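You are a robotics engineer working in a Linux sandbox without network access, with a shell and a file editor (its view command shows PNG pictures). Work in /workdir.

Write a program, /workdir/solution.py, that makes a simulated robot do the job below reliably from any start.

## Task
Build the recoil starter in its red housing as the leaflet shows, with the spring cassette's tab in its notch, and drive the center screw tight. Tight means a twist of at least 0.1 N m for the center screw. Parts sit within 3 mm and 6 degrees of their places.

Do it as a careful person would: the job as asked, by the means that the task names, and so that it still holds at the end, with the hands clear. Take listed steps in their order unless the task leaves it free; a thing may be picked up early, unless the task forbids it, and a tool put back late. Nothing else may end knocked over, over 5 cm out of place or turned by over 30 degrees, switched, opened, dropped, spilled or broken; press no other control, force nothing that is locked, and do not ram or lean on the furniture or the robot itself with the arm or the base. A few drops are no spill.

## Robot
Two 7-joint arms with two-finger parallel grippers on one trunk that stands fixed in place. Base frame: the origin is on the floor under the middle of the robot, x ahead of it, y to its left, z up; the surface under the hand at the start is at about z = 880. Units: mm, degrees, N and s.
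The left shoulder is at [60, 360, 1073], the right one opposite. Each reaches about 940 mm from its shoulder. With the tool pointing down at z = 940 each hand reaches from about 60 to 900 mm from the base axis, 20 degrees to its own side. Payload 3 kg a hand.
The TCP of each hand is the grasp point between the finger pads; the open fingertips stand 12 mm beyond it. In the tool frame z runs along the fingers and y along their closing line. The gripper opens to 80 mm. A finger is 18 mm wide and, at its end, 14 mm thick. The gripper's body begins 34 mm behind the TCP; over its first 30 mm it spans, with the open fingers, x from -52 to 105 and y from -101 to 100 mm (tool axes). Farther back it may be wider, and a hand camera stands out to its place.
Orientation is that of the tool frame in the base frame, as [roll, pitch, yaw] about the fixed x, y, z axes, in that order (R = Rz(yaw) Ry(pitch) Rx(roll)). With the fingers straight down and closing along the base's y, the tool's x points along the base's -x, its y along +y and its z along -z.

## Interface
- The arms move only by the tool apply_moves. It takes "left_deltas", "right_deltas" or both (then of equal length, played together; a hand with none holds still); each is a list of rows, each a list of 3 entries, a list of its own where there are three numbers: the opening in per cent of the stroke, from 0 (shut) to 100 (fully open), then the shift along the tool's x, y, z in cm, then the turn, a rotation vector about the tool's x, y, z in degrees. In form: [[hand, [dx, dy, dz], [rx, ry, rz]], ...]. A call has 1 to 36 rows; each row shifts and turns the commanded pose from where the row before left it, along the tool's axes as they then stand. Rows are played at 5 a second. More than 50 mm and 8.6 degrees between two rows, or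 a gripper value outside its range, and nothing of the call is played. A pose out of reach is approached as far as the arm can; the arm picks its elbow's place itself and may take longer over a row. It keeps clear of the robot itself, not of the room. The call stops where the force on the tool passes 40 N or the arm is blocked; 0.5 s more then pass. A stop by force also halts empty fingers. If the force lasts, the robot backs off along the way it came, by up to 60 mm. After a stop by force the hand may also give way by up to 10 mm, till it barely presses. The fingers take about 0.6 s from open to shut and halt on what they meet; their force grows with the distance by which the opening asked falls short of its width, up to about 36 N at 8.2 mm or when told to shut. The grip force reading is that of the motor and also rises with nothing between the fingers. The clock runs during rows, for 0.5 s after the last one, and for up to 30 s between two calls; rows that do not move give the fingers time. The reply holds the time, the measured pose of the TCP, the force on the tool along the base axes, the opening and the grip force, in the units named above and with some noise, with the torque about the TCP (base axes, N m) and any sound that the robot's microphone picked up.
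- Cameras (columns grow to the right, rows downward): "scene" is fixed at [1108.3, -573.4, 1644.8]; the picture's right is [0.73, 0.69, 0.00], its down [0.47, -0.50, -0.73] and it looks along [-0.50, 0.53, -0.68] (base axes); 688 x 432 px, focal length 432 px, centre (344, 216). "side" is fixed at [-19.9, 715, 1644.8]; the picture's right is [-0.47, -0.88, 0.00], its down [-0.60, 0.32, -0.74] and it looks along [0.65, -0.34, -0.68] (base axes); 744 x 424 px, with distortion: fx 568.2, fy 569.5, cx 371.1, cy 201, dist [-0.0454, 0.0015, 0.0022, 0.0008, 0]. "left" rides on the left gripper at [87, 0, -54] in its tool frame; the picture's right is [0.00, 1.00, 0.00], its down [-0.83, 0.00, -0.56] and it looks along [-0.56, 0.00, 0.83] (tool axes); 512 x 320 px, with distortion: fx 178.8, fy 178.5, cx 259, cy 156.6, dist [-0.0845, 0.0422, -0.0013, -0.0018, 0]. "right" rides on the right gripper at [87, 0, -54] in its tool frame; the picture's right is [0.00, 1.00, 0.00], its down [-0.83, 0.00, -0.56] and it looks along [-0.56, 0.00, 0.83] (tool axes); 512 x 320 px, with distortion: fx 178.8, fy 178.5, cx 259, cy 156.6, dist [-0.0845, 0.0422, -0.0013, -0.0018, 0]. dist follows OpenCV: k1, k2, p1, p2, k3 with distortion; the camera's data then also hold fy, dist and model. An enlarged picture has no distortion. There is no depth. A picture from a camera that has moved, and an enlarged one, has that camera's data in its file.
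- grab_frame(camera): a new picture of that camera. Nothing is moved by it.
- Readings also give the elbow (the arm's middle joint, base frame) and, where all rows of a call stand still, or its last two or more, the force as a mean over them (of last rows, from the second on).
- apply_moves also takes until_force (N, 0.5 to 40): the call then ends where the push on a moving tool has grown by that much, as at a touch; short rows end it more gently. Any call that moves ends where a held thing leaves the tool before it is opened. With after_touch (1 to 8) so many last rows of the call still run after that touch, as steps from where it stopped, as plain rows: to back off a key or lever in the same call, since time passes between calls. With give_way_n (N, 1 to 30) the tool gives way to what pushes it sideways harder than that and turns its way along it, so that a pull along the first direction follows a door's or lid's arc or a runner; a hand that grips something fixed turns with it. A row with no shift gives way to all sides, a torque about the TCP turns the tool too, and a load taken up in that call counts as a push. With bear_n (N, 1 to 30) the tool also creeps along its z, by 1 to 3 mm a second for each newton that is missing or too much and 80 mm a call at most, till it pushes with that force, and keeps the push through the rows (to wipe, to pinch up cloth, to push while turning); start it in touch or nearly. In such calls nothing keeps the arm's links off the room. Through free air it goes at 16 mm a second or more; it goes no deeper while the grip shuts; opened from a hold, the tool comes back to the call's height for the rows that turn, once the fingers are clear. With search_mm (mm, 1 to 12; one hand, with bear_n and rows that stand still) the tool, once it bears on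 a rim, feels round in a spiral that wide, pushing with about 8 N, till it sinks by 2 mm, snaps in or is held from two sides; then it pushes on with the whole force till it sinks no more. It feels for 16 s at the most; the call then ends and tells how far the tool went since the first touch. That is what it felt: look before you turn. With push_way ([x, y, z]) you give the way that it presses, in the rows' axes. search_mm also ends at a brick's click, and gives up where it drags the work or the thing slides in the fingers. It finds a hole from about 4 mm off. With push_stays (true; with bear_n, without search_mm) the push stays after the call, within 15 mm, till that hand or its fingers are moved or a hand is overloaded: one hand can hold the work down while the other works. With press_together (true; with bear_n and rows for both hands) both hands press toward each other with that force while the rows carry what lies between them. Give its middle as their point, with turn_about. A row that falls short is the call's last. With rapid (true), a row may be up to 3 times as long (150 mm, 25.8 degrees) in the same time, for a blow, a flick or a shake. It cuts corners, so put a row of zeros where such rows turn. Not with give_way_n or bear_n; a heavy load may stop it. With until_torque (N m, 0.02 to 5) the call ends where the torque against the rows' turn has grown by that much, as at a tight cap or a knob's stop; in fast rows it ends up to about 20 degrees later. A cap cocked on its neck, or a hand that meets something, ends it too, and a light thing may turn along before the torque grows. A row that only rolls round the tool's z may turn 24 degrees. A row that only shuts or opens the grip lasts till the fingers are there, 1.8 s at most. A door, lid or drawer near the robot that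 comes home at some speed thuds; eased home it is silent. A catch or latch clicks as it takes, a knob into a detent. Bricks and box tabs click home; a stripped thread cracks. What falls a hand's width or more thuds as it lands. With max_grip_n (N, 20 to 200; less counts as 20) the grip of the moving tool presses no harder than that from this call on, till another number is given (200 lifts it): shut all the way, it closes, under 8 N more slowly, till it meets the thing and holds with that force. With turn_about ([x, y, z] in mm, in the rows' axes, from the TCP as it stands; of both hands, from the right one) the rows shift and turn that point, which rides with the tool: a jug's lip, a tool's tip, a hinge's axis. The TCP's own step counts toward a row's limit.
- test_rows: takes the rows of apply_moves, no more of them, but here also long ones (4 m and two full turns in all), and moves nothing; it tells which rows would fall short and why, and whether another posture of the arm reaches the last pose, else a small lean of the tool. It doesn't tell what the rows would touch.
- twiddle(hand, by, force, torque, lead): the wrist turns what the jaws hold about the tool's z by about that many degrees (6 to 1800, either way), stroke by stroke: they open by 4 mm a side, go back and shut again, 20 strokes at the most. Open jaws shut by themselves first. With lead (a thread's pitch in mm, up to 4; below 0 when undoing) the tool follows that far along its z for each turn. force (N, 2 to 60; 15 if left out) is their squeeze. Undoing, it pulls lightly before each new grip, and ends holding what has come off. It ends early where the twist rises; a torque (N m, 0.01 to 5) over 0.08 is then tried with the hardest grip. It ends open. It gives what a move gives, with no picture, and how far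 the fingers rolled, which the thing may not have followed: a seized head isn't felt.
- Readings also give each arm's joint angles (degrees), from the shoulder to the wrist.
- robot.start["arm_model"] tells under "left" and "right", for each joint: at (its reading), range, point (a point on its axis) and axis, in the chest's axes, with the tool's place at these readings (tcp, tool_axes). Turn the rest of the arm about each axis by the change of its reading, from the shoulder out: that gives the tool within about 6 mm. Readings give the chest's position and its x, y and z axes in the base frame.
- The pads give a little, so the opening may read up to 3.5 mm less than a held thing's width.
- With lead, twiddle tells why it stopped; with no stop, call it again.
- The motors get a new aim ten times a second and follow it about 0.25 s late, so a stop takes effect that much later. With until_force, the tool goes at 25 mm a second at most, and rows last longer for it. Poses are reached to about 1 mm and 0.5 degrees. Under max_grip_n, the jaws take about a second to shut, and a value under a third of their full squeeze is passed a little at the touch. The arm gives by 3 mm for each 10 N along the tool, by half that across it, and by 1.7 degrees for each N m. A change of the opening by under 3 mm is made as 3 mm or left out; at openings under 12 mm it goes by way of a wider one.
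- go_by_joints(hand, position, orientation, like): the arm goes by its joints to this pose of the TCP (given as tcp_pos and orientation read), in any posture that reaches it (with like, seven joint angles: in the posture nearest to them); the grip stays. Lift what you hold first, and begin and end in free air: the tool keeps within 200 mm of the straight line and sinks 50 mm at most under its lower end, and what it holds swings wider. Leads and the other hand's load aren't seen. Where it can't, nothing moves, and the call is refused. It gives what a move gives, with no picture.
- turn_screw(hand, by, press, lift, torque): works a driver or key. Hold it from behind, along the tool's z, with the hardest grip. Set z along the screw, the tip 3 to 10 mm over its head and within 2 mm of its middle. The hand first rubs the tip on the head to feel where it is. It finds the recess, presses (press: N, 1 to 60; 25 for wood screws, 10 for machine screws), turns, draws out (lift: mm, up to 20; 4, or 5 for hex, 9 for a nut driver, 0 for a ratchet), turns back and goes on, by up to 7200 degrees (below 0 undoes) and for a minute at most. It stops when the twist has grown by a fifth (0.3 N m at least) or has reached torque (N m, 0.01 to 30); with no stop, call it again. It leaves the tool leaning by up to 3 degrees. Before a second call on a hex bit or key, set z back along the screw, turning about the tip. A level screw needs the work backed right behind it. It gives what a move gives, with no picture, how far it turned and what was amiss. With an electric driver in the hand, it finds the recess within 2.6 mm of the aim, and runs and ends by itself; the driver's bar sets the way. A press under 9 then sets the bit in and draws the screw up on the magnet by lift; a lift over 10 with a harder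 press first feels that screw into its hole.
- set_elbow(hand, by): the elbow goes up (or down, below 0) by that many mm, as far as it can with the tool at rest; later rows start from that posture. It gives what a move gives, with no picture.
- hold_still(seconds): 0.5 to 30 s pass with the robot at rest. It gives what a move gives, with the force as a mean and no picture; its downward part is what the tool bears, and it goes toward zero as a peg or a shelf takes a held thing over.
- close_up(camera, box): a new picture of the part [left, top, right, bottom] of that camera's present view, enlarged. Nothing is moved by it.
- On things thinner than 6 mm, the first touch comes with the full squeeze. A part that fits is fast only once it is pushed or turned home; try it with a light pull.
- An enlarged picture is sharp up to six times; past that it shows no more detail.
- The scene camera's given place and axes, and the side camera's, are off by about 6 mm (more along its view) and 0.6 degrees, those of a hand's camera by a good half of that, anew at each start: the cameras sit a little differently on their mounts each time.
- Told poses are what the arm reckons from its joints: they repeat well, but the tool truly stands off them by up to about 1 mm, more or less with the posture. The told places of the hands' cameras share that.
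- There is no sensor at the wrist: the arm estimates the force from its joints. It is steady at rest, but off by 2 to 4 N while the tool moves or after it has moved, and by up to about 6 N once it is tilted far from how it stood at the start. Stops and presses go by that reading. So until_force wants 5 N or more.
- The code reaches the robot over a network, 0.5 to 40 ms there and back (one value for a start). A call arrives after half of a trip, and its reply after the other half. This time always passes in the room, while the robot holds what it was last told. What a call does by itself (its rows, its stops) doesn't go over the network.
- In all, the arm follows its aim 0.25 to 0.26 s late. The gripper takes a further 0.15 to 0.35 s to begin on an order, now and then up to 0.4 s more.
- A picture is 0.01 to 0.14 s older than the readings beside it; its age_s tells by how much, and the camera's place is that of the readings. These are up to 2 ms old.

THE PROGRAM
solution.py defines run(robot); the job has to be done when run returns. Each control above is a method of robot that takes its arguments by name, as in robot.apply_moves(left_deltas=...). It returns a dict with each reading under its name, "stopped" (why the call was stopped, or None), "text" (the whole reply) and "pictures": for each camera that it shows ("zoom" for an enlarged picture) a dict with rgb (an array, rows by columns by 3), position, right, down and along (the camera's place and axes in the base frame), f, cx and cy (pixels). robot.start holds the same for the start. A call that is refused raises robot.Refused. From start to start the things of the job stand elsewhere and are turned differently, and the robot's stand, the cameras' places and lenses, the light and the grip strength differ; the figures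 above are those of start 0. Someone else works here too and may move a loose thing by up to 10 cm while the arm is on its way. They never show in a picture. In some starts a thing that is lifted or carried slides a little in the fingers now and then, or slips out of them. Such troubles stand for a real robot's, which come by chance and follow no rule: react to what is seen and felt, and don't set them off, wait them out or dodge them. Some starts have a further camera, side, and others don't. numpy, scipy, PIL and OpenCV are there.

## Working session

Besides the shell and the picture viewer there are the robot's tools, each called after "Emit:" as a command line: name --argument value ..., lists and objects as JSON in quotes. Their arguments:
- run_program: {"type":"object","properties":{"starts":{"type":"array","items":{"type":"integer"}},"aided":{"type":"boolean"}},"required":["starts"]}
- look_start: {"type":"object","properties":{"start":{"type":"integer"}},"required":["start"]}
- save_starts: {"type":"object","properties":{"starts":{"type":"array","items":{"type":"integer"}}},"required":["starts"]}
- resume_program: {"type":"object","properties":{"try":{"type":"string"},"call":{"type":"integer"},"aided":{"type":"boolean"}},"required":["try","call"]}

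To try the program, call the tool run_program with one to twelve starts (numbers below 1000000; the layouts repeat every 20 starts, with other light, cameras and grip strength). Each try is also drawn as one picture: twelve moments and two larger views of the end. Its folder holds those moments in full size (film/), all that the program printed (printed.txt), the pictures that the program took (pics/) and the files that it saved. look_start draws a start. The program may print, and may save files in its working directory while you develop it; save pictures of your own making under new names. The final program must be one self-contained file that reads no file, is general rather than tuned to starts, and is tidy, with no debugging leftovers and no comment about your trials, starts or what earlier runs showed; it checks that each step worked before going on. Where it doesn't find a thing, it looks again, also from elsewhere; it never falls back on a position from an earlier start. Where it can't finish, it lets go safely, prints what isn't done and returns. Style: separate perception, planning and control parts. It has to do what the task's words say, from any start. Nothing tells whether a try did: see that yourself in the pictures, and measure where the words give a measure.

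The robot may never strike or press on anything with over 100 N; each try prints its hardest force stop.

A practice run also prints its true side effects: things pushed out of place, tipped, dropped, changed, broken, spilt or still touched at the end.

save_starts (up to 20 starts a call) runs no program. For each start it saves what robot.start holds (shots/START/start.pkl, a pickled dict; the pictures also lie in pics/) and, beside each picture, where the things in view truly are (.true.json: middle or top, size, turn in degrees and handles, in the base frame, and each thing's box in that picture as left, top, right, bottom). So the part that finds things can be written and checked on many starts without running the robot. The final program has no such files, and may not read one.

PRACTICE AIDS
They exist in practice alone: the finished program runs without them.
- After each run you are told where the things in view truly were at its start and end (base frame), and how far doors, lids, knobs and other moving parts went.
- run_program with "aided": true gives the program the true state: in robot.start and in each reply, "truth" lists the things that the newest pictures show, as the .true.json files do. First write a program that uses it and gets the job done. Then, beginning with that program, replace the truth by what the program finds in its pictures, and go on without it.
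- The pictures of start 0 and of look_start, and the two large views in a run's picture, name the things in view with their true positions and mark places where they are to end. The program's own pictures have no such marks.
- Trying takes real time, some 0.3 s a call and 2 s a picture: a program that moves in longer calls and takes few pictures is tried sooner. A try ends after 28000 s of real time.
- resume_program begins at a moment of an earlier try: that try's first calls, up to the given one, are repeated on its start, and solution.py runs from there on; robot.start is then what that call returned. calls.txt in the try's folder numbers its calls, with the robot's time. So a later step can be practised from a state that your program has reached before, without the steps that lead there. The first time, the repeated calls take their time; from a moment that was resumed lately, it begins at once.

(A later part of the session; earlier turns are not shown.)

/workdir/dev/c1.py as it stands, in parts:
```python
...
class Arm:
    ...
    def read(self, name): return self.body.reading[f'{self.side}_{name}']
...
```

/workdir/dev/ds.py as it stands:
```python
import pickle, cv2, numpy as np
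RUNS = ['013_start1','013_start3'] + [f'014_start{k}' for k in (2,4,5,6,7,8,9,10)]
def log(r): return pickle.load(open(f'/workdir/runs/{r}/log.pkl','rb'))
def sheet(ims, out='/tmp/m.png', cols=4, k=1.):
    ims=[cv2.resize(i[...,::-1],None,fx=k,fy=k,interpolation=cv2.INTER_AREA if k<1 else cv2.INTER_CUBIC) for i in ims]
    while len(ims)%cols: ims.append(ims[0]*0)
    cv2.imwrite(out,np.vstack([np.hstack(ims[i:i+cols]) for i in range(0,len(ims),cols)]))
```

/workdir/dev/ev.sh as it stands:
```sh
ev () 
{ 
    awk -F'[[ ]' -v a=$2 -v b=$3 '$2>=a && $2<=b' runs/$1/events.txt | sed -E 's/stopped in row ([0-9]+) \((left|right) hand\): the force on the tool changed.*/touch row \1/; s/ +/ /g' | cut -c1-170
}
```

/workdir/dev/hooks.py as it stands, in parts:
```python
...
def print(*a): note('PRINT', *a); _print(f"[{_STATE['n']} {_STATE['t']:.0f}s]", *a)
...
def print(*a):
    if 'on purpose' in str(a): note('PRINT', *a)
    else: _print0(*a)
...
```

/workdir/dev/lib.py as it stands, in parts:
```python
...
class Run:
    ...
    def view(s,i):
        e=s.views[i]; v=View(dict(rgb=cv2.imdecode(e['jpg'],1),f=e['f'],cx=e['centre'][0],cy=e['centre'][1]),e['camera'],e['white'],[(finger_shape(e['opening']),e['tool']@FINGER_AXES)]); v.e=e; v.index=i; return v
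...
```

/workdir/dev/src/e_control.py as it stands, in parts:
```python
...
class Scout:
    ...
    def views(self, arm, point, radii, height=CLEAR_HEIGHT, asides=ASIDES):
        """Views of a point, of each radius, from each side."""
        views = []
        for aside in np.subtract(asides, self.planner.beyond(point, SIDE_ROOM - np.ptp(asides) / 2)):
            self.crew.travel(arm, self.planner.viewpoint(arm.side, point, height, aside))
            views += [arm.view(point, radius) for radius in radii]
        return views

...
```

Emit:
run_program --starts '[166,174,175,176,177,178,179,180,181,182,183,184]'

```text
start 166: the program ran to its end; ended at 791 s after 464 calls; force stops 0; side effects: none; picture: runs/070_start166/film.png
truly, at the start (base frame, mm): spring cassette middle [785.0, 268.0, 894.0], turned -35.0 degrees; rope reel middle [768.0, 162.0, 902.0], turned -70.0 degrees; starter pawl middle [772.0, -172.0, 902.0], turned -90.0 degrees; starter pawl middle [772.0, -220.0, 902.0], turned -90.0 degrees; friction collar middle [838.0, -210.0, 894.0], turned -90.0 degrees; friction plate middle [840.0, -300.0, 894.0], turned -90.0 degrees; center screw middle [768.0, -270.0, 902.0], turned -90.0 degrees; cross screwdriver middle [694.0, -248.0, 904.0], turned -90.0 degrees; starter housing middle [777.0, -1.0, 915.0], turned -90.0 degrees; starter job board middle [768.0, -20.0, 903.0], turned -90.0 degrees
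truly, at the end (base frame, mm): spring cassette middle [764.0, -20.0, 899.0], turned -91.0 degrees; rope reel middle [768.0, -20.0, 917.0], turned -91.0 degrees; starter pawl middle [766.0, -2.0, 927.0], turned 90.0 degrees; starter pawl middle [770.0, -40.0, 927.0], turned -91.0 degrees; friction collar middle [768.0, -20.0, 932.0], turned -135.0 degrees; friction plate middle [768.0, -20.0, 943.0], turned -88.0 degrees; center screw middle [768.0, -20.0, 943.0], turned -169.0 degrees; cross screwdriver middle [695.0, -246.0, 904.0], turned -90.0 degrees; starter leaflet middle [682.0, 620.0, 1013.0], turned -78.0 degrees; maple block middle [770.0, -590.0, 915.0], turned 100.0 degrees; starter job board middle [768.0, -20.0, 903.0], turned -90.0 degrees; starter housing middle [777.0, -1.0, 915.0], turned -90.0 degrees
truly, parts that move: measuring drawer slides from 0 (shut) to 352 (open) mm: 0 at the start, 0 to 0 on the way, 0 at the end; spanners drawer slides from 0 (shut) to 352 (open) mm: 0 at the start, 0 to 0 on the way, 0 at the end; tire inflator pressure dial turns from 0 (shut) to 120 (open) degrees: 0 at the start, 0 to 0 on the way, 0 at the end; tire inflator start button slides from 0 (shut) to 4 (open) mm: -0 at the start, -0 to -0 on the way, -0 at the end; locks drawer slides from 0 (shut) to 352 (open) mm: 0 at the start, 0 to 0 on the way, 0 at the end
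[71 99s] Trying again: the fingers did not get a hold on the spring cassette.
[463 787s] The starter is built and its screw is tight.

start 174: the program ran to its end; ended at 756 s after 433 calls; force stops 0; side effects: none; picture: runs/070_start174/film.png
truly, at the start (base frame, mm): spring cassette middle [785.0, 268.0, 894.0], turned -35.0 degrees; rope reel middle [768.0, 162.0, 902.0], turned -70.0 degrees; starter pawl middle [772.0, -172.0, 902.0], turned -90.0 degrees; starter pawl middle [772.0, -220.0, 902.0], turned -90.0 degrees; friction collar middle [838.0, -210.0, 894.0], turned -90.0 degrees; friction plate middle [840.0, -300.0, 894.0], turned -90.0 degrees; center screw middle [768.0, -270.0, 902.0], turned -90.0 degrees; cross screwdriver middle [694.0, -248.0, 904.0], turned -90.0 degrees; starter housing middle [777.0, -1.0, 915.0], turned -90.0 degrees; starter job board middle [768.0, -20.0, 903.0], turned -90.0 degrees; starter leaflet middle [680.0, 594.0, 1013.0], turned -77.0 degrees; tire inflator pressure dial middle [922.0, 5.0, 940.0], turned to 0.0 degrees (shut 0.0, open 120.0)
truly, at the end (base frame, mm): spring cassette middle [763.0, -21.0, 899.0], turned -90.0 degrees; rope reel middle [768.0, -20.0, 917.0], turned -90.0 degrees; starter pawl middle [766.0, -1.0, 927.0], turned 90.0 degrees; starter pawl middle [771.0, -39.0, 927.0], turned -91.0 degrees; friction collar middle [768.0, -20.0, 932.0], turned -120.0 degrees; friction plate middle [768.0, -20.0, 943.0], turned -77.0 degrees; center screw middle [768.0, -20.0, 943.0], turned -163.0 degrees; cross screwdriver middle [692.0, -247.0, 904.0], turned -91.0 degrees; starter leaflet middle [680.0, 594.0, 1013.0], turned -77.0 degrees; maple block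 middle [770.0, -590.0, 915.0], turned 100.0 degrees; starter job board middle [768.0, -20.0, 903.0], turned -90.0 degrees; starter housing middle [777.0, -1.0, 915.0], turned -90.0 degrees
truly, parts that move: tire inflator pressure dial turns from 0 (shut) to 120 (open) degrees: 0 at the start, 0 to 0 on the way, 0 at the end; measuring drawer slides from 0 (shut) to 352 (open) mm: 0 at the start, 0 to 0 on the way, 0 at the end; spanners drawer slides from 0 (shut) to 352 (open) mm: 0 at the start, 0 to 0 on the way, 0 at the end; tire inflator start button slides from 0 (shut) to 4 (open) mm: -0 at the start, -0 to -0 on the way, -0 at the end; locks drawer slides from 0 (shut) to 352 (open) mm: 0 at the start, 0 to 0 on the way, 0 at the end
[432 752s] The starter is built and its screw is tight.

start 175: the program ran to its end; ended at 744 s after 433 calls; force stops 0; side effects: none; picture: runs/070_start175/film.png
truly, at the start (base frame, mm): spring cassette middle [785.0, 268.0, 894.0], turned -35.0 degrees; rope reel middle [768.0, 162.0, 902.0], turned -70.0 degrees; starter pawl middle [772.0, -172.0, 902.0], turned -90.0 degrees; starter pawl middle [772.0, -220.0, 902.0], turned -90.0 degrees; friction collar middle [838.0, -210.0, 894.0], turned -90.0 degrees; friction plate middle [840.0, -300.0, 894.0], turned -90.0 degrees; center screw middle [768.0, -270.0, 902.0], turned -90.0 degrees; cross screwdriver middle [694.0, -248.0, 904.0], turned -90.0 degrees; starter housing middle [777.0, -1.0, 915.0], turned -90.0 degrees; starter job board middle [768.0, -20.0, 903.0], turned -90.0 degrees; tire inflator pressure dial middle [922.0, 5.0, 940.0], turned to 0.0 degrees (shut 0.0, open 120.0)
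truly, at the end (base frame, mm): spring cassette middle [764.0, -20.0, 899.0], turned -91.0 degrees; rope reel middle [768.0, -20.0, 917.0], turned -91.0 degrees; starter pawl middle [767.0, -1.0, 927.0], turned 90.0 degrees; starter pawl middle [771.0, -39.0, 927.0], turned -91.0 degrees; friction collar middle [768.0, -20.0, 932.0], turned 0.0 degrees; friction plate middle [768.0, -20.0, 943.0], turned -90.0 degrees; cross screwdriver middle [693.0, -247.0, 904.0], turned -90.0 degrees; starter leaflet middle [696.0, 600.0, 1013.0], turned -67.0 degrees; maple block middle [770.0, -590.0, 915.0], turned 100.0 degrees; starter job board middle [768.0, -20.0, 903.0], turned -90.0 degrees; starter housing middle [777.0, -1.0, 915.0], turned -90.0 degrees
truly, parts that move: tire inflator pressure dial turns from 0 (shut) to 120 (open) degrees: 0 at the start, 0 to 0 on the way, 0 at the end; measuring drawer slides from 0 (shut) to 352 (open) mm: 0 at the start, 0 to 0 on the way, 0 at the end; spanners drawer slides from 0 (shut) to 352 (open) mm: 0 at the start, 0 to 0 on the way, 0 at the end; tire inflator start button slides from 0 (shut) to 4 (open) mm: -0 at the start, -0 to -0 on the way, -0 at the end; locks drawer slides from 0 (shut) to 352 (open) mm: 0 at the start, 0 to 0 on the way, 0 at the end
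[432 740s] The starter is built and its screw is tight.

start 176: the program ran to its end; ended at 747 s after 432 calls; force stops 0; side effects: none; picture: runs/070_start176/film.png
truly, at the start (base frame, mm): spring cassette middle [785.0, 268.0, 894.0], turned -35.0 degrees; rope reel middle [768.0, 162.0, 902.0], turned -70.0 degrees; starter pawl middle [772.0, -172.0, 902.0], turned -90.0 degrees; starter pawl middle [772.0, -220.0, 902.0], turned -90.0 degrees; friction collar middle [838.0, -210.0, 894.0], turned -90.0 degrees; friction plate middle [840.0, -300.0, 894.0], turned -90.0 degrees; center screw middle [768.0, -270.0, 902.0], turned -90.0 degrees; cross screwdriver middle [694.0, -248.0, 904.0], turned -90.0 degrees; starter housing middle [777.0, -1.0, 915.0], turned -90.0 degrees; starter job board middle [768.0, -20.0, 903.0], turned -90.0 degrees; tire inflator pressure dial middle [922.0, 5.0, 940.0], turned to 0.0 degrees (shut 0.0, open 120.0); ball pressurizer cap middle [1100.0, 220.0, 1107.0], turned 90.0 degrees
truly, at the end (base frame, mm): spring cassette middle [764.0, -20.0, 899.0], turned -90.0 degrees; rope reel middle [769.0, -20.0, 917.0], turned -91.0 degrees; starter pawl middle [767.0, -1.0, 927.0], turned 90.0 degrees; starter pawl middle [771.0, -38.0, 927.0], turned -91.0 degrees; friction collar middle [768.0, -19.0, 932.0], turned 0.0 degrees; friction plate middle [768.0, -20.0, 943.0], turned -92.0 degrees; center screw middle [768.0, -20.0, 943.0], turned -164.0 degrees; cross screwdriver middle [695.0, -246.0, 904.0], turned -90.0 degrees; starter leaflet middle [662.0, 635.0, 1013.0], turned -70.0 degrees; maple block middle [770.0, -590.0, 915.0], turned 100.0 degrees; starter job board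 middle [768.0, -20.0, 903.0], turned -90.0 degrees; starter housing middle [777.0, -1.0, 915.0], turned -90.0 degrees
truly, parts that move: tire inflator pressure dial turns from 0 (shut) to 120 (open) degrees: 0 at the start, 0 to 0 on the way, 0 at the end; measuring drawer slides from 0 (shut) to 352 (open) mm: 0 at the start, 0 to 0 on the way, 0 at the end; spanners drawer slides from 0 (shut) to 352 (open) mm: 0 at the start, 0 to 0 on the way, 0 at the end; tire inflator start button slides from 0 (shut) to 4 (open) mm: -0 at the start, -0 to -0 on the way, -0 at the end; locks drawer slides from 0 (shut) to 352 (open) mm: 0 at the start, 0 to 0 on the way, 0 at the end
[431 742s] The starter is built and its screw is tight.

start 177: the program ran to its end; ended at 847 s after 516 calls; force stops 0; side effects: none; picture: runs/070_start177/film.png
truly, at the start (base frame, mm): spring cassette middle [785.0, 268.0, 894.0], turned -35.0 degrees; rope reel middle [768.0, 162.0, 902.0], turned -70.0 degrees; starter pawl middle [772.0, -172.0, 902.0], turned -90.0 degrees; starter pawl middle [772.0, -220.0, 902.0], turned -90.0 degrees; friction collar middle [838.0, -210.0, 894.0], turned -90.0 degrees; friction plate middle [840.0, -300.0, 894.0], turned -90.0 degrees; center screw middle [768.0, -270.0, 902.0], turned -90.0 degrees; cross screwdriver middle [694.0, -248.0, 904.0], turned -90.0 degrees; starter leaflet middle [662.0, 607.0, 1013.0], turned -55.0 degrees; starter housing middle [777.0, -1.0, 915.0], turned -90.0 degrees; starter job board middle [768.0, -20.0, 903.0], turned -90.0 degrees
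truly, at the end (base frame, mm): spring cassette middle [764.0, -20.0, 899.0], turned -90.0 degrees; rope reel middle [769.0, -20.0, 917.0], turned -90.0 degrees; starter pawl middle [767.0, -2.0, 927.0], turned 91.0 degrees; starter pawl middle [771.0, -39.0, 927.0], turned -91.0 degrees; friction collar middle [769.0, -20.0, 932.0], turned -120.0 degrees; friction plate middle [768.0, -20.0, 943.0], turned -92.0 degrees; center screw middle [768.0, -20.0, 943.0], turned -141.0 degrees; cross screwdriver middle [697.0, -248.0, 904.0], turned -90.0 degrees; starter leaflet middle [662.0, 607.0, 1013.0], turned -55.0 degrees; maple block middle [770.0, -590.0, 915.0], turned 100.0 degrees; starter job board middle [768.0, -20.0, 903.0], turned -90.0 degrees; starter housing middle [777.0, -1.0, 915.0], turned -90.0 degrees
truly, parts that move: measuring drawer slides from 0 (shut) to 352 (open) mm: 0 at the start, 0 to 0 on the way, 0 at the end; spanners drawer slides from 0 (shut) to 352 (open) mm: 0 at the start, 0 to 0 on the way, 0 at the end; tire inflator pressure dial turns from 0 (shut) to 120 (open) degrees: 0 at the start, 0 to 0 on the way, 0 at the end; tire inflator start button slides from 0 (shut) to 4 (open) mm: -0 at the start, -0 to -0 on the way, -0 at the end; locks drawer slides from 0 (shut) to 352 (open) mm: 0 at the start, 0 to 0 on the way, 0 at the end
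[336 456s] Trying again: the center screw slipped out of the fingers.
[515 842s] The starter is built and its screw is tight.

start 178: the program ran to its end; ended at 842 s after 505 calls; force stops 0; side effects: none; picture: runs/070_start178/film.png
truly, at the start (base frame, mm): spring cassette middle [785.0, 268.0, 894.0], turned -35.0 degrees; rope reel middle [768.0, 162.0, 902.0], turned -70.0 degrees; starter pawl middle [772.0, -172.0, 902.0], turned -90.0 degrees; starter pawl middle [772.0, -220.0, 902.0], turned -90.0 degrees; friction collar middle [838.0, -210.0, 894.0], turned -90.0 degrees; friction plate middle [840.0, -300.0, 894.0], turned -90.0 degrees; center screw middle [768.0, -270.0, 902.0], turned -90.0 degrees; cross screwdriver middle [694.0, -248.0, 904.0], turned -90.0 degrees; starter housing middle [777.0, -1.0, 915.0], turned -90.0 degrees; starter job board middle [768.0, -20.0, 903.0], turned -90.0 degrees
truly, at the end (base frame, mm): spring cassette middle [764.0, -20.0, 899.0], turned -90.0 degrees; rope reel middle [768.0, -20.0, 917.0], turned -90.0 degrees; starter pawl middle [770.0, -39.0, 927.0], turned -90.0 degrees; starter pawl middle [766.0, -2.0, 927.0], turned 90.0 degrees; friction collar middle [768.0, -20.0, 932.0], turned 14.0 degrees; friction plate middle [768.0, -20.0, 943.0], turned -175.0 degrees; center screw middle [768.0, -20.0, 943.0], turned -168.0 degrees; cross screwdriver middle [695.0, -248.0, 904.0], turned -90.0 degrees; starter leaflet middle [672.0, 592.0, 1013.0], turned -56.0 degrees; maple block middle [770.0, -590.0, 915.0], turned 100.0 degrees; starter job board middle [768.0, -20.0, 903.0], turned -90.0 degrees; starter housing middle [777.0, -1.0, 915.0], turned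 -90.0 degrees
truly, parts that move: measuring drawer slides from 0 (shut) to 352 (open) mm: 0 at the start, 0 to 0 on the way, 0 at the end; spanners drawer slides from 0 (shut) to 352 (open) mm: 0 at the start, 0 to 0 on the way, 0 at the end; tire inflator pressure dial turns from 0 (shut) to 120 (open) degrees: 0 at the start, 0 to 0 on the way, 0 at the end; tire inflator start button slides from 0 (shut) to 4 (open) mm: -0 at the start, -0 to -0 on the way, -0 at the end; locks drawer slides from 0 (shut) to 352 (open) mm: 0 at the start, 0 to 0 on the way, 0 at the end
[74 104s] Trying again: the fingers did not get a hold on the spring cassette.
[285 401s] Trying again: the friction plate slipped out of the fingers.
[504 838s] The starter is built and its screw is tight.

start 179: the program ran to its end; ended at 947 s after 525 calls; force stops 0; side effects: none; picture: runs/070_start179/film.png
truly, at the start (base frame, mm): spring cassette middle [785.0, 268.0, 894.0], turned -35.0 degrees; rope reel middle [768.0, 162.0, 902.0], turned -70.0 degrees; starter pawl middle [772.0, -172.0, 902.0], turned -90.0 degrees; starter pawl middle [772.0, -220.0, 902.0], turned -90.0 degrees; friction collar middle [838.0, -210.0, 894.0], turned -90.0 degrees; friction plate middle [840.0, -300.0, 894.0], turned -90.0 degrees; center screw middle [768.0, -270.0, 902.0], turned -90.0 degrees; cross screwdriver middle [694.0, -248.0, 904.0], turned -90.0 degrees
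truly, at the end (base frame, mm): spring cassette middle [764.0, -20.0, 899.0], turned -90.0 degrees; rope reel middle [768.0, -20.0, 917.0], turned -91.0 degrees; starter pawl middle [766.0, -1.0, 927.0], turned 91.0 degrees; starter pawl middle [770.0, -38.0, 927.0], turned -90.0 degrees; friction collar middle [768.0, -20.0, 932.0], turned -136.0 degrees; friction plate middle [768.0, -20.0, 943.0], turned -96.0 degrees; cross screwdriver middle [695.0, -248.0, 904.0], turned -89.0 degrees; starter leaflet middle [713.0, 638.0, 1013.0], turned -66.0 degrees; maple block middle [770.0, -590.0, 915.0], turned 100.0 degrees; starter job board middle [768.0, -20.0, 903.0], turned -90.0 degrees; starter housing middle [777.0, -1.0, 915.0], turned -90.0 degrees
truly, parts that move: measuring drawer slides from 0 (shut) to 352 (open) mm: 0 at the start, 0 to 0 on the way, 0 at the end; spanners drawer slides from 0 (shut) to 352 (open) mm: 0 at the start, 0 to 0 on the way, 0 at the end; tire inflator pressure dial turns from 0 (shut) to 120 (open) degrees: 0 at the start, 0 to 0 on the way, 0 at the end; tire inflator start button slides from 0 (shut) to 4 (open) mm: -0 at the start, -0 to -0 on the way, -0 at the end; locks drawer slides from 0 (shut) to 352 (open) mm: 0 at the start, 0 to 0 on the way, 0 at the end
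[66 94s] Trying again: the spring cassette is no longer where it was.
[126 236s] Trying again: the spring cassette slipped out of the fingers.
[427 765s] Trying again: the friction plate is no longer where it was.
[524 943s] The starter is built and its screw is tight.

start 180: the program ran to its end; ended at 1087 s after 667 calls; force stops 0; side effects: none; picture: runs/070_start180/film.png
truly, at the start (base frame, mm): spring cassette middle [785.0, 268.0, 894.0], turned -35.0 degrees; rope reel middle [768.0, 162.0, 902.0], turned -70.0 degrees; starter pawl middle [772.0, -172.0, 902.0], turned -90.0 degrees; starter pawl middle [772.0, -220.0, 902.0], turned -90.0 degrees; friction collar middle [838.0, -210.0, 894.0], turned -90.0 degrees; friction plate middle [840.0, -300.0, 894.0], turned -90.0 degrees; cross screwdriver middle [694.0, -248.0, 904.0], turned -90.0 degrees; maple block middle [770.0, -590.0, 915.0], turned 100.0 degrees; starter housing middle [777.0, -1.0, 915.0], turned -90.0 degrees; starter job board middle [768.0, -20.0, 903.0], turned -90.0 degrees; tire inflator pressure dial middle [922.0, 5.0, 940.0], turned to 0.0 degrees (shut 0.0, open 120.0); starter leaflet middle [651.0, 642.0, 1013.0], turned -66.0 degrees
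truly, at the end (base frame, mm): spring cassette middle [764.0, -20.0, 899.0], turned -90.0 degrees; rope reel middle [769.0, -20.0, 917.0], turned -90.0 degrees; starter pawl middle [766.0, -1.0, 927.0], turned 91.0 degrees; starter pawl middle [771.0, -40.0, 927.0], turned -91.0 degrees; friction collar middle [768.0, -20.0, 932.0], turned 0.0 degrees; friction plate middle [769.0, -20.0, 943.0], turned -90.0 degrees; cross screwdriver middle [691.0, -250.0, 901.0], turned -93.0 degrees; starter leaflet middle [651.0, 642.0, 1013.0], turned -66.0 degrees; maple block middle [770.0, -590.0, 915.0], turned 100.0 degrees; starter job board middle [768.0, -20.0, 903.0], turned -90.0 degrees; starter housing middle [777.0, -1.0, 915.0], turned -91.0 degrees
truly, parts that move: tire inflator pressure dial turns from 0 (shut) to 120 (open) degrees: 0 at the start, 0 to 0 on the way, 0 at the end; tire inflator start button slides from 0 (shut) to 4 (open) mm: -0 at the start, -0 to -0 on the way, -0 at the end; locks drawer slides from 0 (shut) to 352 (open) mm: 0 at the start, 0 to 0 on the way, 0 at the end; bronze bushing slides from 0 (shut) to 17 (open) mm: 0 at the start, 0 to 0 on the way, 0 at the end
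[271 385s] Trying again: the friction plate slipped out of the fingers.
[441 749s] Trying again: the screwdriver slipped out of the fingers.
[601 992s] Trying again: the screwdriver slipped out of the fingers.
[666 1083s] The starter is built and its screw is tight.

start 181: the program ran to its end; ended at 1604 s after 1040 calls; force stops 0; side effects: none; picture: runs/070_start181/film.png
truly, at the start (base frame, mm): spring cassette middle [785.0, 268.0, 894.0], turned -35.0 degrees; rope reel middle [768.0, 162.0, 902.0], turned -70.0 degrees; starter pawl middle [772.0, -172.0, 902.0], turned -90.0 degrees; starter pawl middle [772.0, -220.0, 902.0], turned -90.0 degrees; friction collar middle [838.0, -210.0, 894.0], turned -90.0 degrees; friction plate middle [840.0, -300.0, 894.0], turned -90.0 degrees; center screw middle [768.0, -270.0, 902.0], turned -90.0 degrees; cross screwdriver middle [694.0, -248.0, 904.0], turned -90.0 degrees; starter housing middle [777.0, -1.0, 915.0], turned -90.0 degrees; starter job board middle [768.0, -20.0, 903.0], turned -90.0 degrees; tire inflator pressure dial middle [922.0, 5.0, 940.0], turned to 0.0 degrees (shut 0.0, open 120.0); tire inflator start button middle [929.0, -50.0, 928.0], slid to -0.0 (shut 0.0, open 4.0); maple block middle [770.0, -590.0, 915.0], turned 100.0 degrees
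truly, at the end (base frame, mm): spring cassette middle [760.0, -64.0, 899.0], turned -88.0 degrees; rope reel middle [765.0, -64.0, 917.0], turned -90.0 degrees; starter pawl middle [763.0, -45.0, 927.0], turned 91.0 degrees; starter pawl middle [767.0, -83.0, 927.0], turned -91.0 degrees; friction collar middle [765.0, -64.0, 932.0], turned -131.0 degrees; friction plate middle [765.0, -64.0, 943.0], turned -91.0 degrees; cross screwdriver middle [692.0, -284.0, 902.0], turned -88.0 degrees; starter leaflet middle [717.0, 588.0, 1013.0], turned -71.0 degrees; starter job board middle [765.0, -64.0, 903.0], turned -90.0 degrees; starter housing middle [774.0, -45.0, 915.0], turned -90.0 degrees; maple block middle [770.0, -590.0, 915.0], turned 100.0 degrees
truly, parts that move: tire inflator pressure dial turns from 0 (shut) to 120 (open) degrees: 0 at the start, 0 to 0 on the way, 0 at the end; tire inflator start button slides from 0 (shut) to 4 (open) mm: -0 at the start, -0 to -0 on the way, -0 at the end; measuring drawer slides from 0 (shut) to 352 (open) mm: 0 at the start, 0 to 0 on the way, 0 at the end; spanners drawer slides from 0 (shut) to 352 (open) mm: 0 at the start, 0 to 0 on the way, 0 at the end; locks drawer slides from 0 (shut) to 352 (open) mm: 0 at the start, 0 to 0 on the way, 0 at the end; bronze bushing slides from 0 (shut) to 17 (open) mm: 0 at the start, 0 to 0 on the way, 0 at the end; arbor press lever turns from 0 (shut) to 110 (open) degrees: -0 at the start, -0 to -0 on the way, -0 at the end
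[117 170s] Trying again: the rope reel slipped out of the fingers.
[158 226s] Trying again: the rope reel slipped out of the fingers.
[284 386s] Trying again: the pawl slipped out of the fingers.
[326 438s] Trying again: the pawl slipped out of the fingers.
[518 709s] Trying again: the pawl slipped out of the fingers.
[823 1246s] Trying again: the screwdriver has slid too far in the fingers.
[862 1300s] Trying again: the screwdriver slipped out of the fingers.
[1039 1598s] The starter is built and its screw is tight.

start 182: the program ran to its end; ended at 753 s after 440 calls; force stops 0; side effects: none; picture: runs/070_start182/film.png
truly, at the start (base frame, mm): spring cassette middle [785.0, 268.0, 894.0], turned -35.0 degrees; rope reel middle [768.0, 162.0, 902.0], turned -70.0 degrees; starter pawl middle [772.0, -172.0, 902.0], turned -90.0 degrees; starter pawl middle [772.0, -220.0, 902.0], turned -90.0 degrees; friction collar middle [838.0, -210.0, 894.0], turned -90.0 degrees; friction plate middle [840.0, -300.0, 894.0], turned -90.0 degrees; cross screwdriver middle [694.0, -248.0, 904.0], turned -90.0 degrees; maple block middle [770.0, -590.0, 915.0], turned 100.0 degrees; starter housing middle [777.0, -1.0, 915.0], turned -90.0 degrees
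truly, at the end (base frame, mm): spring cassette middle [764.0, -21.0, 899.0], turned -90.0 degrees; rope reel middle [768.0, -20.0, 917.0], turned -90.0 degrees; starter pawl middle [770.0, -40.0, 927.0], turned -91.0 degrees; starter pawl middle [765.0, -2.0, 927.0], turned 89.0 degrees; friction collar middle [768.0, -20.0, 932.0], turned 1.0 degrees; friction plate middle [768.0, -20.0, 943.0], turned -92.0 degrees; cross screwdriver middle [695.0, -247.0, 904.0], turned -90.0 degrees; starter leaflet middle [719.0, 631.0, 1013.0], turned -70.0 degrees; maple block middle [770.0, -590.0, 915.0], turned 100.0 degrees; starter job board middle [768.0, -20.0, 903.0], turned -90.0 degrees; starter housing middle [777.0, -1.0, 915.0], turned -90.0 degrees
truly, parts that move: measuring drawer slides from 0 (shut) to 352 (open) mm: 0 at the start, 0 to 0 on the way, 0 at the end; spanners drawer slides from 0 (shut) to 352 (open) mm: 0 at the start, 0 to 0 on the way, 0 at the end; tire inflator pressure dial turns from 0 (shut) to 120 (open) degrees: 0 at the start, 0 to 0 on the way, 0 at the end; tire inflator start button slides from 0 (shut) to 4 (open) mm: -0 at the start, -0 to -0 on the way, -0 at the end; locks drawer slides from 0 (shut) to 352 (open) mm: 0 at the start, 0 to 0 on the way, 0 at the end
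[439 750s] The starter is built and its screw is tight.

start 183: the program ran to its end; ended at 749 s after 439 calls; force stops 0; side effects: none; picture: runs/070_start183/film.png
truly, at the start (base frame, mm): spring cassette middle [785.0, 268.0, 894.0], turned -35.0 degrees; rope reel middle [768.0, 162.0, 902.0], turned -70.0 degrees; starter pawl middle [772.0, -172.0, 902.0], turned -90.0 degrees; starter pawl middle [772.0, -220.0, 902.0], turned -90.0 degrees; friction collar middle [838.0, -210.0, 894.0], turned -90.0 degrees; friction plate middle [840.0, -300.0, 894.0], turned -90.0 degrees; cross screwdriver middle [694.0, -248.0, 904.0], turned -90.0 degrees; starter job board middle [768.0, -20.0, 903.0], turned -90.0 degrees; starter housing middle [777.0, -1.0, 915.0], turned -90.0 degrees; maple block middle [770.0, -590.0, 915.0], turned 100.0 degrees; tire inflator air chuck middle [990.0, -130.0, 1022.0], turned -90.0 degrees; tire inflator hose middle [991.0, -254.0, 942.0]
truly, at the end (base frame, mm): spring cassette middle [764.0, -20.0, 899.0], turned -90.0 degrees; rope reel middle [769.0, -21.0, 917.0], turned -91.0 degrees; starter pawl middle [767.0, -2.0, 927.0], turned 92.0 degrees; starter pawl middle [771.0, -40.0, 927.0], turned -91.0 degrees; friction collar middle [769.0, -21.0, 932.0], turned -121.0 degrees; friction plate middle [768.0, -21.0, 943.0], turned -91.0 degrees; cross screwdriver middle [694.0, -249.0, 904.0], turned -90.0 degrees; starter leaflet middle [637.0, 622.0, 1013.0], turned -59.0 degrees; maple block middle [770.0, -590.0, 915.0], turned 100.0 degrees; starter job board middle [768.0, -20.0, 903.0], turned -90.0 degrees; starter housing middle [777.0, -1.0, 915.0], turned -90.0 degrees
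truly, parts that move: measuring drawer slides from 0 (shut) to 352 (open) mm: 0 at the start, 0 to 0 on the way, 0 at the end; spanners drawer slides from 0 (shut) to 352 (open) mm: 0 at the start, 0 to 0 on the way, 0 at the end; tire inflator pressure dial turns from 0 (shut) to 120 (open) degrees: 0 at the start, 0 to 0 on the way, 0 at the end; tire inflator start button slides from 0 (shut) to 4 (open) mm: -0 at the start, -0 to -0 on the way, -0 at the end; locks drawer slides from 0 (shut) to 352 (open) mm: 0 at the start, 0 to 0 on the way, 0 at the end; bronze bushing slides from 0 (shut) to 17 (open) mm: 0 at the start, 0 to 0 on the way, 0 at the end
[438 745s] The starter is built and its screw is tight.

start 184: the program ran to its end; ended at 927 s after 551 calls; force stops 0; side effects: none; picture: runs/070_start184/film.png
truly, at the start (base frame, mm): spring cassette middle [785.0, 268.0, 894.0], turned -35.0 degrees; rope reel middle [768.0, 162.0, 902.0], turned -70.0 degrees; starter pawl middle [772.0, -172.0, 902.0], turned -90.0 degrees; starter pawl middle [772.0, -220.0, 902.0], turned -90.0 degrees; friction collar middle [838.0, -210.0, 894.0], turned -90.0 degrees; friction plate middle [840.0, -300.0, 894.0], turned -90.0 degrees; center screw middle [768.0, -270.0, 902.0], turned -90.0 degrees; cross screwdriver middle [694.0, -248.0, 904.0], turned -90.0 degrees
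truly, at the end (base frame, mm): spring cassette middle [764.0, -21.0, 899.0], turned -91.0 degrees; rope reel middle [769.0, -21.0, 917.0], turned -91.0 degrees; starter pawl middle [771.0, -40.0, 927.0], turned -92.0 degrees; starter pawl middle [767.0, -2.0, 927.0], turned 89.0 degrees; friction collar middle [769.0, -21.0, 932.0], turned 0.0 degrees; friction plate middle [769.0, -21.0, 943.0], turned -68.0 degrees; cross screwdriver middle [695.0, -249.0, 904.0], turned -91.0 degrees; starter leaflet middle [703.0, 628.0, 1013.0], turned -78.0 degrees; maple block middle [770.0, -590.0, 915.0], turned 100.0 degrees; starter job board middle [768.0, -20.0, 903.0], turned -90.0 degrees; starter housing middle [777.0, -1.0, 915.0], turned -90.0 degrees
truly, parts that move: measuring drawer slides from 0 (shut) to 352 (open) mm: 0 at the start, 0 to 0 on the way, 0 at the end; spanners drawer slides from 0 (shut) to 352 (open) mm: 0 at the start, 0 to 0 on the way, 0 at the end; tire inflator pressure dial turns from 0 (shut) to 120 (open) degrees: 0 at the start, 0 to 0 on the way, 0 at the end; tire inflator start button slides from 0 (shut) to 4 (open) mm: -0 at the start, -0 to -0 on the way, -0 at the end; locks drawer slides from 0 (shut) to 352 (open) mm: 0 at the start, 0 to 0 on the way, 0 at the end
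[379 656s] Trying again: the screwdriver slipped out of the fingers.
[550 923s] The starter is built and its screw is tight.
```

```bash
cd /workdir; grep "rim follow_board\|PRINT\|NUDGE\|REMOVAL\|HOMING\|TAKEN\|  ! \|INSERTED\|PASSED" runs/070_start181/events.txt | sed 's/  */ /g' | cut -c1-175
```

```text
[76 108s] TAKEN spring cassette left [11. 40. -4. 82. -2. 55. 64.] tilt 0.0
[87 127s] ! apply_moves ["stopped in row 36 (left hand): the force on the tool changed by as much as was asked; the commanded pose now lies on the row's lin"]
[88 128s] INSERTED spring cassette [0.4 0.4 0.7] [-0.6, -0.1, 0.2]
[115 167s] TAKEN rope reel left [13. 39. 4. 84. -5. 53. 24.] tilt 0.0
[116 168s] ! apply_moves ['stopped in row 3 (left hand): the held thing left the tool; the commanded pose is now the measured one']
[117 170s] PRINT Trying again: the rope reel slipped out of the fingers.
[125 181s] #18 track rim follow_board sup 0.90 [767.8, -20.1, 888.8, -0.0, 0.2, 0.1] d [ 0.3 -0.4 0.6 -0.1 0. 0.1] 0.2s
[155 221s] TAKEN rope reel left [15. 38. 2. 85. -4. 53. 24.] tilt 0.0
[157 225s] ! apply_moves ['stopped in row 8 (left hand): the held thing left the tool; the commanded pose is now the measured one']
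[158 226s] PRINT Trying again: the rope reel slipped out of the fingers.
[166 238s] #25 track rim follow_board sup 0.65 [764.9, -64.7, 888.8, -0.0, 0.2, -0.1] d [-0.1 -0.4 0.7 -0.1 0. 0.7] 0.2s
[192 269s] TAKEN rope reel right [28. 49. -3. 60. 10. 70. 18.] tilt 7.0
[201 283s] ! apply_moves ["stopped in row 30 (right hand): the force on the tool changed by as much as was asked; the commanded pose now lies on the row's li"]
[202 283s] INSERTED rope reel [ 0.3 -0. 0.1] [0.1, -0.9, -0.3]
[234 319s] TAKEN friction collar right [11. 56. -6. 54. 4. 70. 6.] tilt 0.0
[246 334s] INSERTED friction collar [-0. 0.2 -0.2] [0.6, -1.0, 0.9]
[270 365s] TAKEN pawl right [ 29. 42. -24. 82. 17. 60. 102.] tilt 1.0
[283 385s] ! apply_moves ['stopped in row 7 (right hand): the held thing left the tool; the commanded pose is now the measured one']
[284 386s] PRINT Trying again: the pawl slipped out of the fingers.
[291 393s] #51 track rim follow_board sup 0.84 [765.2, -64.9, 888.9, -0.1, 0.1, 0.0] d [ 0.4 -0.3 0.4 -0.1 -0. 0.3] 0.2s
[309 410s] HOMING pawl ('right', 8.6, [14.0, 0.0, 14.5, 0.0, 180.0, 0.0], 'cost', 19.0, 'goal', [759.5, -219.4, 901.1, -0.9, -0.1, 0.8], 'twist', np.float64(11.0)) 0.5s
[321 429s] TAKEN pawl right [ 19. 51. 11. 59. -9. 71. -63.] tilt 0.0
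[324 435s] ! apply_moves ['stopped in row 4 (right hand): the held thing left the tool; the commanded pose is now the measured one']
[326 438s] PRINT Trying again: the pawl slipped out of the fingers.
[333 444s] #60 track rim follow_board sup 0.78 [765.2, -64.6, 888.8, -0.0, 0.2, 0.1] d [-1. 1.1 0.3 -0. 0. 0. ] 0.2s
[357 469s] HOMING friction collar ('right', 22.9, [0.0, 0.0, 14.5, 46.6, -173.9, -0.0], 'cost', 1.9, 'goal', [835.8, -254.1, 888.7, -0.2, 0.2, -30.0], 'twist', np.float64(8.0)
[369 485s] TAKEN friction collar right [25. 48. -4. 63. 3. 69. 21.] tilt 0.0
[376 495s] ! apply_moves ["stopped in row 10 (right hand): the force on the tool changed by as much as was asked; the commanded pose now lies on the row's li"]
[383 502s] HOMING rope reel ('left', 57.8, [1.2, -0.7, 28.4, -170.8, 45.8, 14.9], 'cost', 5.2, 'goal', [765.4, 117.5, 888.8, -0.1, -0.1, -159.7], 'twist', np.float64(10.0)) 1.
[394 528s] TAKEN rope reel left [ 30. 59. 5. 47. -11. 66. 40.] tilt 0.0
[400 536s] ! apply_moves ["stopped in row 10 (left hand): the force on the tool changed by as much as was asked; the commanded pose now lies on the row's lin"]
[436 588s] TAKEN rope reel left [16. 38. 5. 86. -9. 48. 31.] tilt 0.0
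[447 602s] ! apply_moves ["stopped in row 21 (left hand): the force on the tool changed by as much as was asked; the commanded pose now lies on the row's lin"]
[449 607s] INSERTED rope reel [-0.8 0.2 0.2] [3.5, 0.2, -1.9]
[477 646s] TAKEN friction collar right [ 14. 57. -12. 53. 10. 71. 4.] tilt 0.0
[488 660s] INSERTED friction collar [ 0.3 -0.4 0.1] [0.5, -1.2, 3.1]
[505 680s] REMOVAL pawl ('right', 9.1, [14.0, -9.5, 4.5, 0.0, 127.3, 127.3], 'cost', 13.1, 'goal', [530.1, -2.3, 884.3, -89.9, -5.5, 5.5], 'twist', np.float64(30.0)) 10.5s
[516 706s] TAKEN pawl right [ 23. 42. -16. 78. 14. 65. 28.] tilt 90.0
[517 707s] ! apply_moves ['stopped in row 2 (right hand): the held thing left the tool; the commanded pose is now the measured one']
[518 709s] PRINT Trying again: the pawl slipped out of the fingers.
[524 714s] #97 track rim follow_board sup 0.83 [764.8, -64.7, 888.8, -0.1, 0.1, -0.3] d [-0.5 0.9 0.3 -0. 0. -0.2] 0.2s
[546 737s] REMOVAL pawl ('right', 9.1, [14.0, -9.5, 4.5, 0.0, 127.3, 127.3], 'cost', 14.5, 'goal', [530.1, -2.4, 884.3, -89.9, -5.7, 5.7], 'twist', np.float64(30.0)) 10.3s
[557 763s] TAKEN pawl right [ 24. 42. -16. 78. 14. 64. 27.] tilt 90.0
[566 777s] ! apply_moves ["stopped in row 10 (right hand): the force on the tool changed by as much as was asked; the commanded pose now lies on the row's li"]
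[586 808s] TAKEN pawl left [ 6. 22. 32. 119. -26. 39. -117.] tilt 90.0
[606 842s] PASSED right 29.1
[617 856s] INSERTED pawl [ 0.4 0.3 -0.4] [1.3, -1.7, 3.2]
[658 900s] TAKEN pawl right [ 42. 48. -46. 83. 37. 65. -92.] tilt 0.0
[670 913s] ! apply_moves ["stopped in row 10 (right hand): the force on the tool changed by as much as was asked; the commanded pose now lies on the row's li"]
[671 913s] INSERTED pawl [ 0.3 -0.3 -0.6] [1.6, -2.4, 2.9]
[693 943s] TAKEN friction plate right [ 27. 65. -52. 55. 47. 78. -15.] tilt 0.0
[705 957s] INSERTED friction plate [-0.1 0.2 -0.1] [2.6, -2.5, 2.1]
[726 984s] TAKEN center screw right [ 44. 53. -57. 85. 46. 68. -20.] tilt 0.0
[736 997s] ! apply_moves ["stopped in row 10 (right hand): the force on the tool changed by as much as was asked; the commanded pose now lies on the row's li"]
[737 998s] INSERTED center screw [ 0.1 0.3 -0. ] [4.0, 0.4, 2.1]
[751 1072s] ! twiddle ['fingers rolled: 972.0', 'strokes: 7']
[768 1150s] ! twiddle ['fingers rolled: 972.0', 'strokes: 7']
[780 1190s] ! twiddle ['fingers rolled: 454.0', 'strokes: 4']
[803 1221s] TAKEN screwdriver right [ 17. 34. 4. 93. -38. 73. -50.] tilt 87.0
[823 1246s] PRINT Trying again: the screwdriver has slid too far in the fingers.
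[834 1264s] ! apply_moves ["stopped in row 5 (right hand): the force on the tool changed by as much as was asked; the commanded pose now lies on the row's lin"]
[843 1274s] #176 track rim follow_board sup 0.79 [764.3, -64.5, 888.8, -0.0, -0.1, -0.2] d [ 0.4 -0.4 0.9 -0.1 0.1 0.3] 0.2s
[860 1298s] TAKEN screwdriver right [ 17. 35. 5. 92. -38. 74. -50.] tilt 87.0
[861 1299s] ! apply_moves ['stopped in row 3 (right hand): the held thing left the tool; the commanded pose is now the measured one']
[862 1300s] PRINT Trying again: the screwdriver slipped out of the fingers.
[869 1311s] #179 track rim follow_board sup 0.93 [764.5, -64.6, 888.2, 0.0, -0.1, -0.1] d [ 0.7 0.5 0.3 -0. 0. -0.3] 0.2s
[885 1337s] REMOVAL screwdriver ('right', 32.5, [6.5, -0.0, 168.0, -0.0, -90.0, -0.0], 'cost', 2.6, 'goal', [643.2, 3.6, 887.0, 1.5, -87.1, 1.6], 'twist', np.float64(38.0)) 7.
[895 1364s] TAKEN screwdriver right [ 17. 26. -6. 105. 10. 49. 92.] tilt 85.0
[905 1380s] ! apply_moves ["stopped in row 9 (right hand): the force on the tool changed by as much as was asked; the commanded pose now lies on the row's lin"]
[925 1411s] TAKEN screwdriver right [ 26. 9. 15. 137. -79. 24. -71.] tilt 86.0
[958 1452s] ! apply_moves ["stopped in row 11 (right hand): the force on the tool changed by as much as was asked; the commanded pose now lies on the row's li"]
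[986 1506s] ! apply_moves ["stopped in row 9 (right hand): the force on the tool changed by as much as was asked; the commanded pose now lies on the row's lin"]
[995 1518s] #204 track rim follow_board sup 0.81 [764.5, -64.3, 888.7, -0.0, -0.1, -0.2] d [-0.9 0.5 0.8 -0.1 0.1 0.3] 0.2s
[1006 1541s] HOMING screwdriver ('right', 32.5, [4.0, -0.0, 168.0, -0.0, -90.0, -0.0], 'cost', 1.7, 'goal', [688.8, -392.4, 895.6, -67.3, -66.9, -70.9], 'twist', np.float64(10
[1018 1568s] TAKEN screwdriver right [ 18. 16. 22. 123. -5. 45. 41.] tilt 86.0
[1026 1583s] ! apply_moves ["stopped in row 10 (right hand): the force on the tool changed by as much as was asked; the commanded pose now lies on the row's li"]
[1035 1593s] #208 track rim follow_board sup 0.77 [764.7, -64.5, 889.0, -0.0, -0.1, -0.4] d [-0.7 0.3 1.1 -0.1 0.1 0.6] 0.2s
[1039 1598s] PRINT The starter is built and its screw is tight.
```

```bash
cd /workdir; . dev/ev.sh; ev 070_start181 150 192 | cut -c1-200; sed -n '154,166p' runs/070_start181/calls.txt | cut -c1-150; cat > /tmp/a.py <<'EOF'
__name__='x'; exec(open('/workdir/dev/lib.py').read())
r=Run('070_start181')
idx=[i for i,e in enumerate(r.views) if 158<=e['n']<=185]
print([(i,r.views[i]['n'],r.views[i]['tags'][:2]) for i in idx])
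sheet([np.clip(r.view(i).rgb,0,255).astype(np.uint8) for i in idx[:2]+idx[-4:]],cols=2)
EOF
OMP_NUM_THREADS=1 python /tmp/a.py
```

```text
[151 215s] settled [-0.4 -0.3 0.3] [-0.2 0.1 -0.1]
[154 220s] grip 55.8 31.4
[155 221s] TAKEN rope reel left [15. 38. 2. 85. -4. 53. 24.] tilt 0.0
[157 225s] ! apply_moves ['stopped in row 8 (left hand): the held thing left the tool; the commanded pose is now the measured one']
[158 226s] PRINT Trying again: the rope reel slipped out of the fingers.
[166 238s] #25 track rim follow_board sup 0.65 [764.9, -64.7, 888.8, -0.0, 0.2, -0.1] d [-0.1 -0.4 0.7 -0.1 0. 0.7] 0.2s
[169 240s] #26 track housing align sup 0.70 [765.0, -64.7, 888.6, -0.1, 0.1, 0.0] d [ 0. 0. -0.2 -0.1 -0.1 0.2] 0.5s
[172 242s] #27 track housing align sup 0.60 [765.7, -65.4, 888.7, 0.0, 0.0, 0.0] d [ 0.8 -0.7 -0.1 0.1 -0.1 0.2] 0.5s
[172 242s] #28 track spring cassette inspect sup 0.63 [765.0, -64.3, 894.4, 1.5, -1.0, 0.3] d [-0.2 0.1 0.1 0.9 -0.5 0.4] 0.5s
[172 242s] SITS spring cassette True [0.0, 0.5, 0.6, 1.5, -1.2, 0.5]
[174 245s] guess rope reel 53 [([747.0, -4.0, 928.0], 0, 0.59), ([926.0, -46.0, 918.0], 27, 0.22)] 0.8s
[178 248s] #29 identify rope reel examine sup 0.74 [747.9, -0.9, 925.5, -1.3, 9.7, -160.7] d [ 0.4 2.9 -2.1 -2.8 10.2 -176.4] 2.0s
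[178 248s] SITS rope reel False [17.3, -63.7, 21.7, -6.9, -0.7, 19.1]
[182 254s] #30 identify rope reel examine sup 0.75 [747.8, -0.5, 925.3, -0.9, 10.0, -160.7] d [-0.1 0.4 -0.2 0.2 -0.2 0. ] 1.7s
[182 254s] DELIVERY rope reel ('right', 57.8, [0.0, 0.0, 28.5, 178.5, -23.5, 0.0], 'cost', 3.3, 'goal', [765.0, -64.7, 903.8, 0.3, 0.1, 179.9], 'twist', np.float64(38.0))
[185 260s] #31 track rope reel close_on sup 0.88 [748.6, -0.8, 925.4, -0.9, 9.9, -160.6] d [ 0.7 -0.3 0.1 -0. -0.1 0.1] 0.2s
[188 263s] settled [0.1 0.2 0.2] [ 0. 0.1 -0.1]
[191 268s] grip 55.8 31.5
[192 269s] TAKEN rope reel right [28. 49. -3. 60. 10. 70. 18.] tilt 7.0
154 219.8 s apply_moves
155 221.4 s apply_moves
156 222.5 s apply_moves
157 225.0 s apply_moves
158 226.3 s apply_moves
159 227.8 s apply_moves
160 231.5 s apply_moves
161 234.9 s apply_moves
162 234.9 s close_up
163 236.3 s apply_moves
164 236.3 s close_up
165 238.1 s apply_moves
166 238.1 s close_up
[(46, 162, ['overview', 'follow_board']), (47, 164, ['follow_board', 'recover']), (48, 166, ['follow_board', 'recover']), (49, 168, ['inspect', 'confirm']), (50, 169, ['inspect', 'confirm']), (51, 171, ['inspect', 'confirm']), (52, 172, ['inspect', 'confirm']), (53, 174, ['overview', 'search']), (54, 176, ['examine', 'pick_out']), (55, 178, ['examine', 'pick_out']), (56, 180, ['examine', 'locate']), (57, 182, ['examine', 'locate']), (58, 185, ['close_on', 'take'])]
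```

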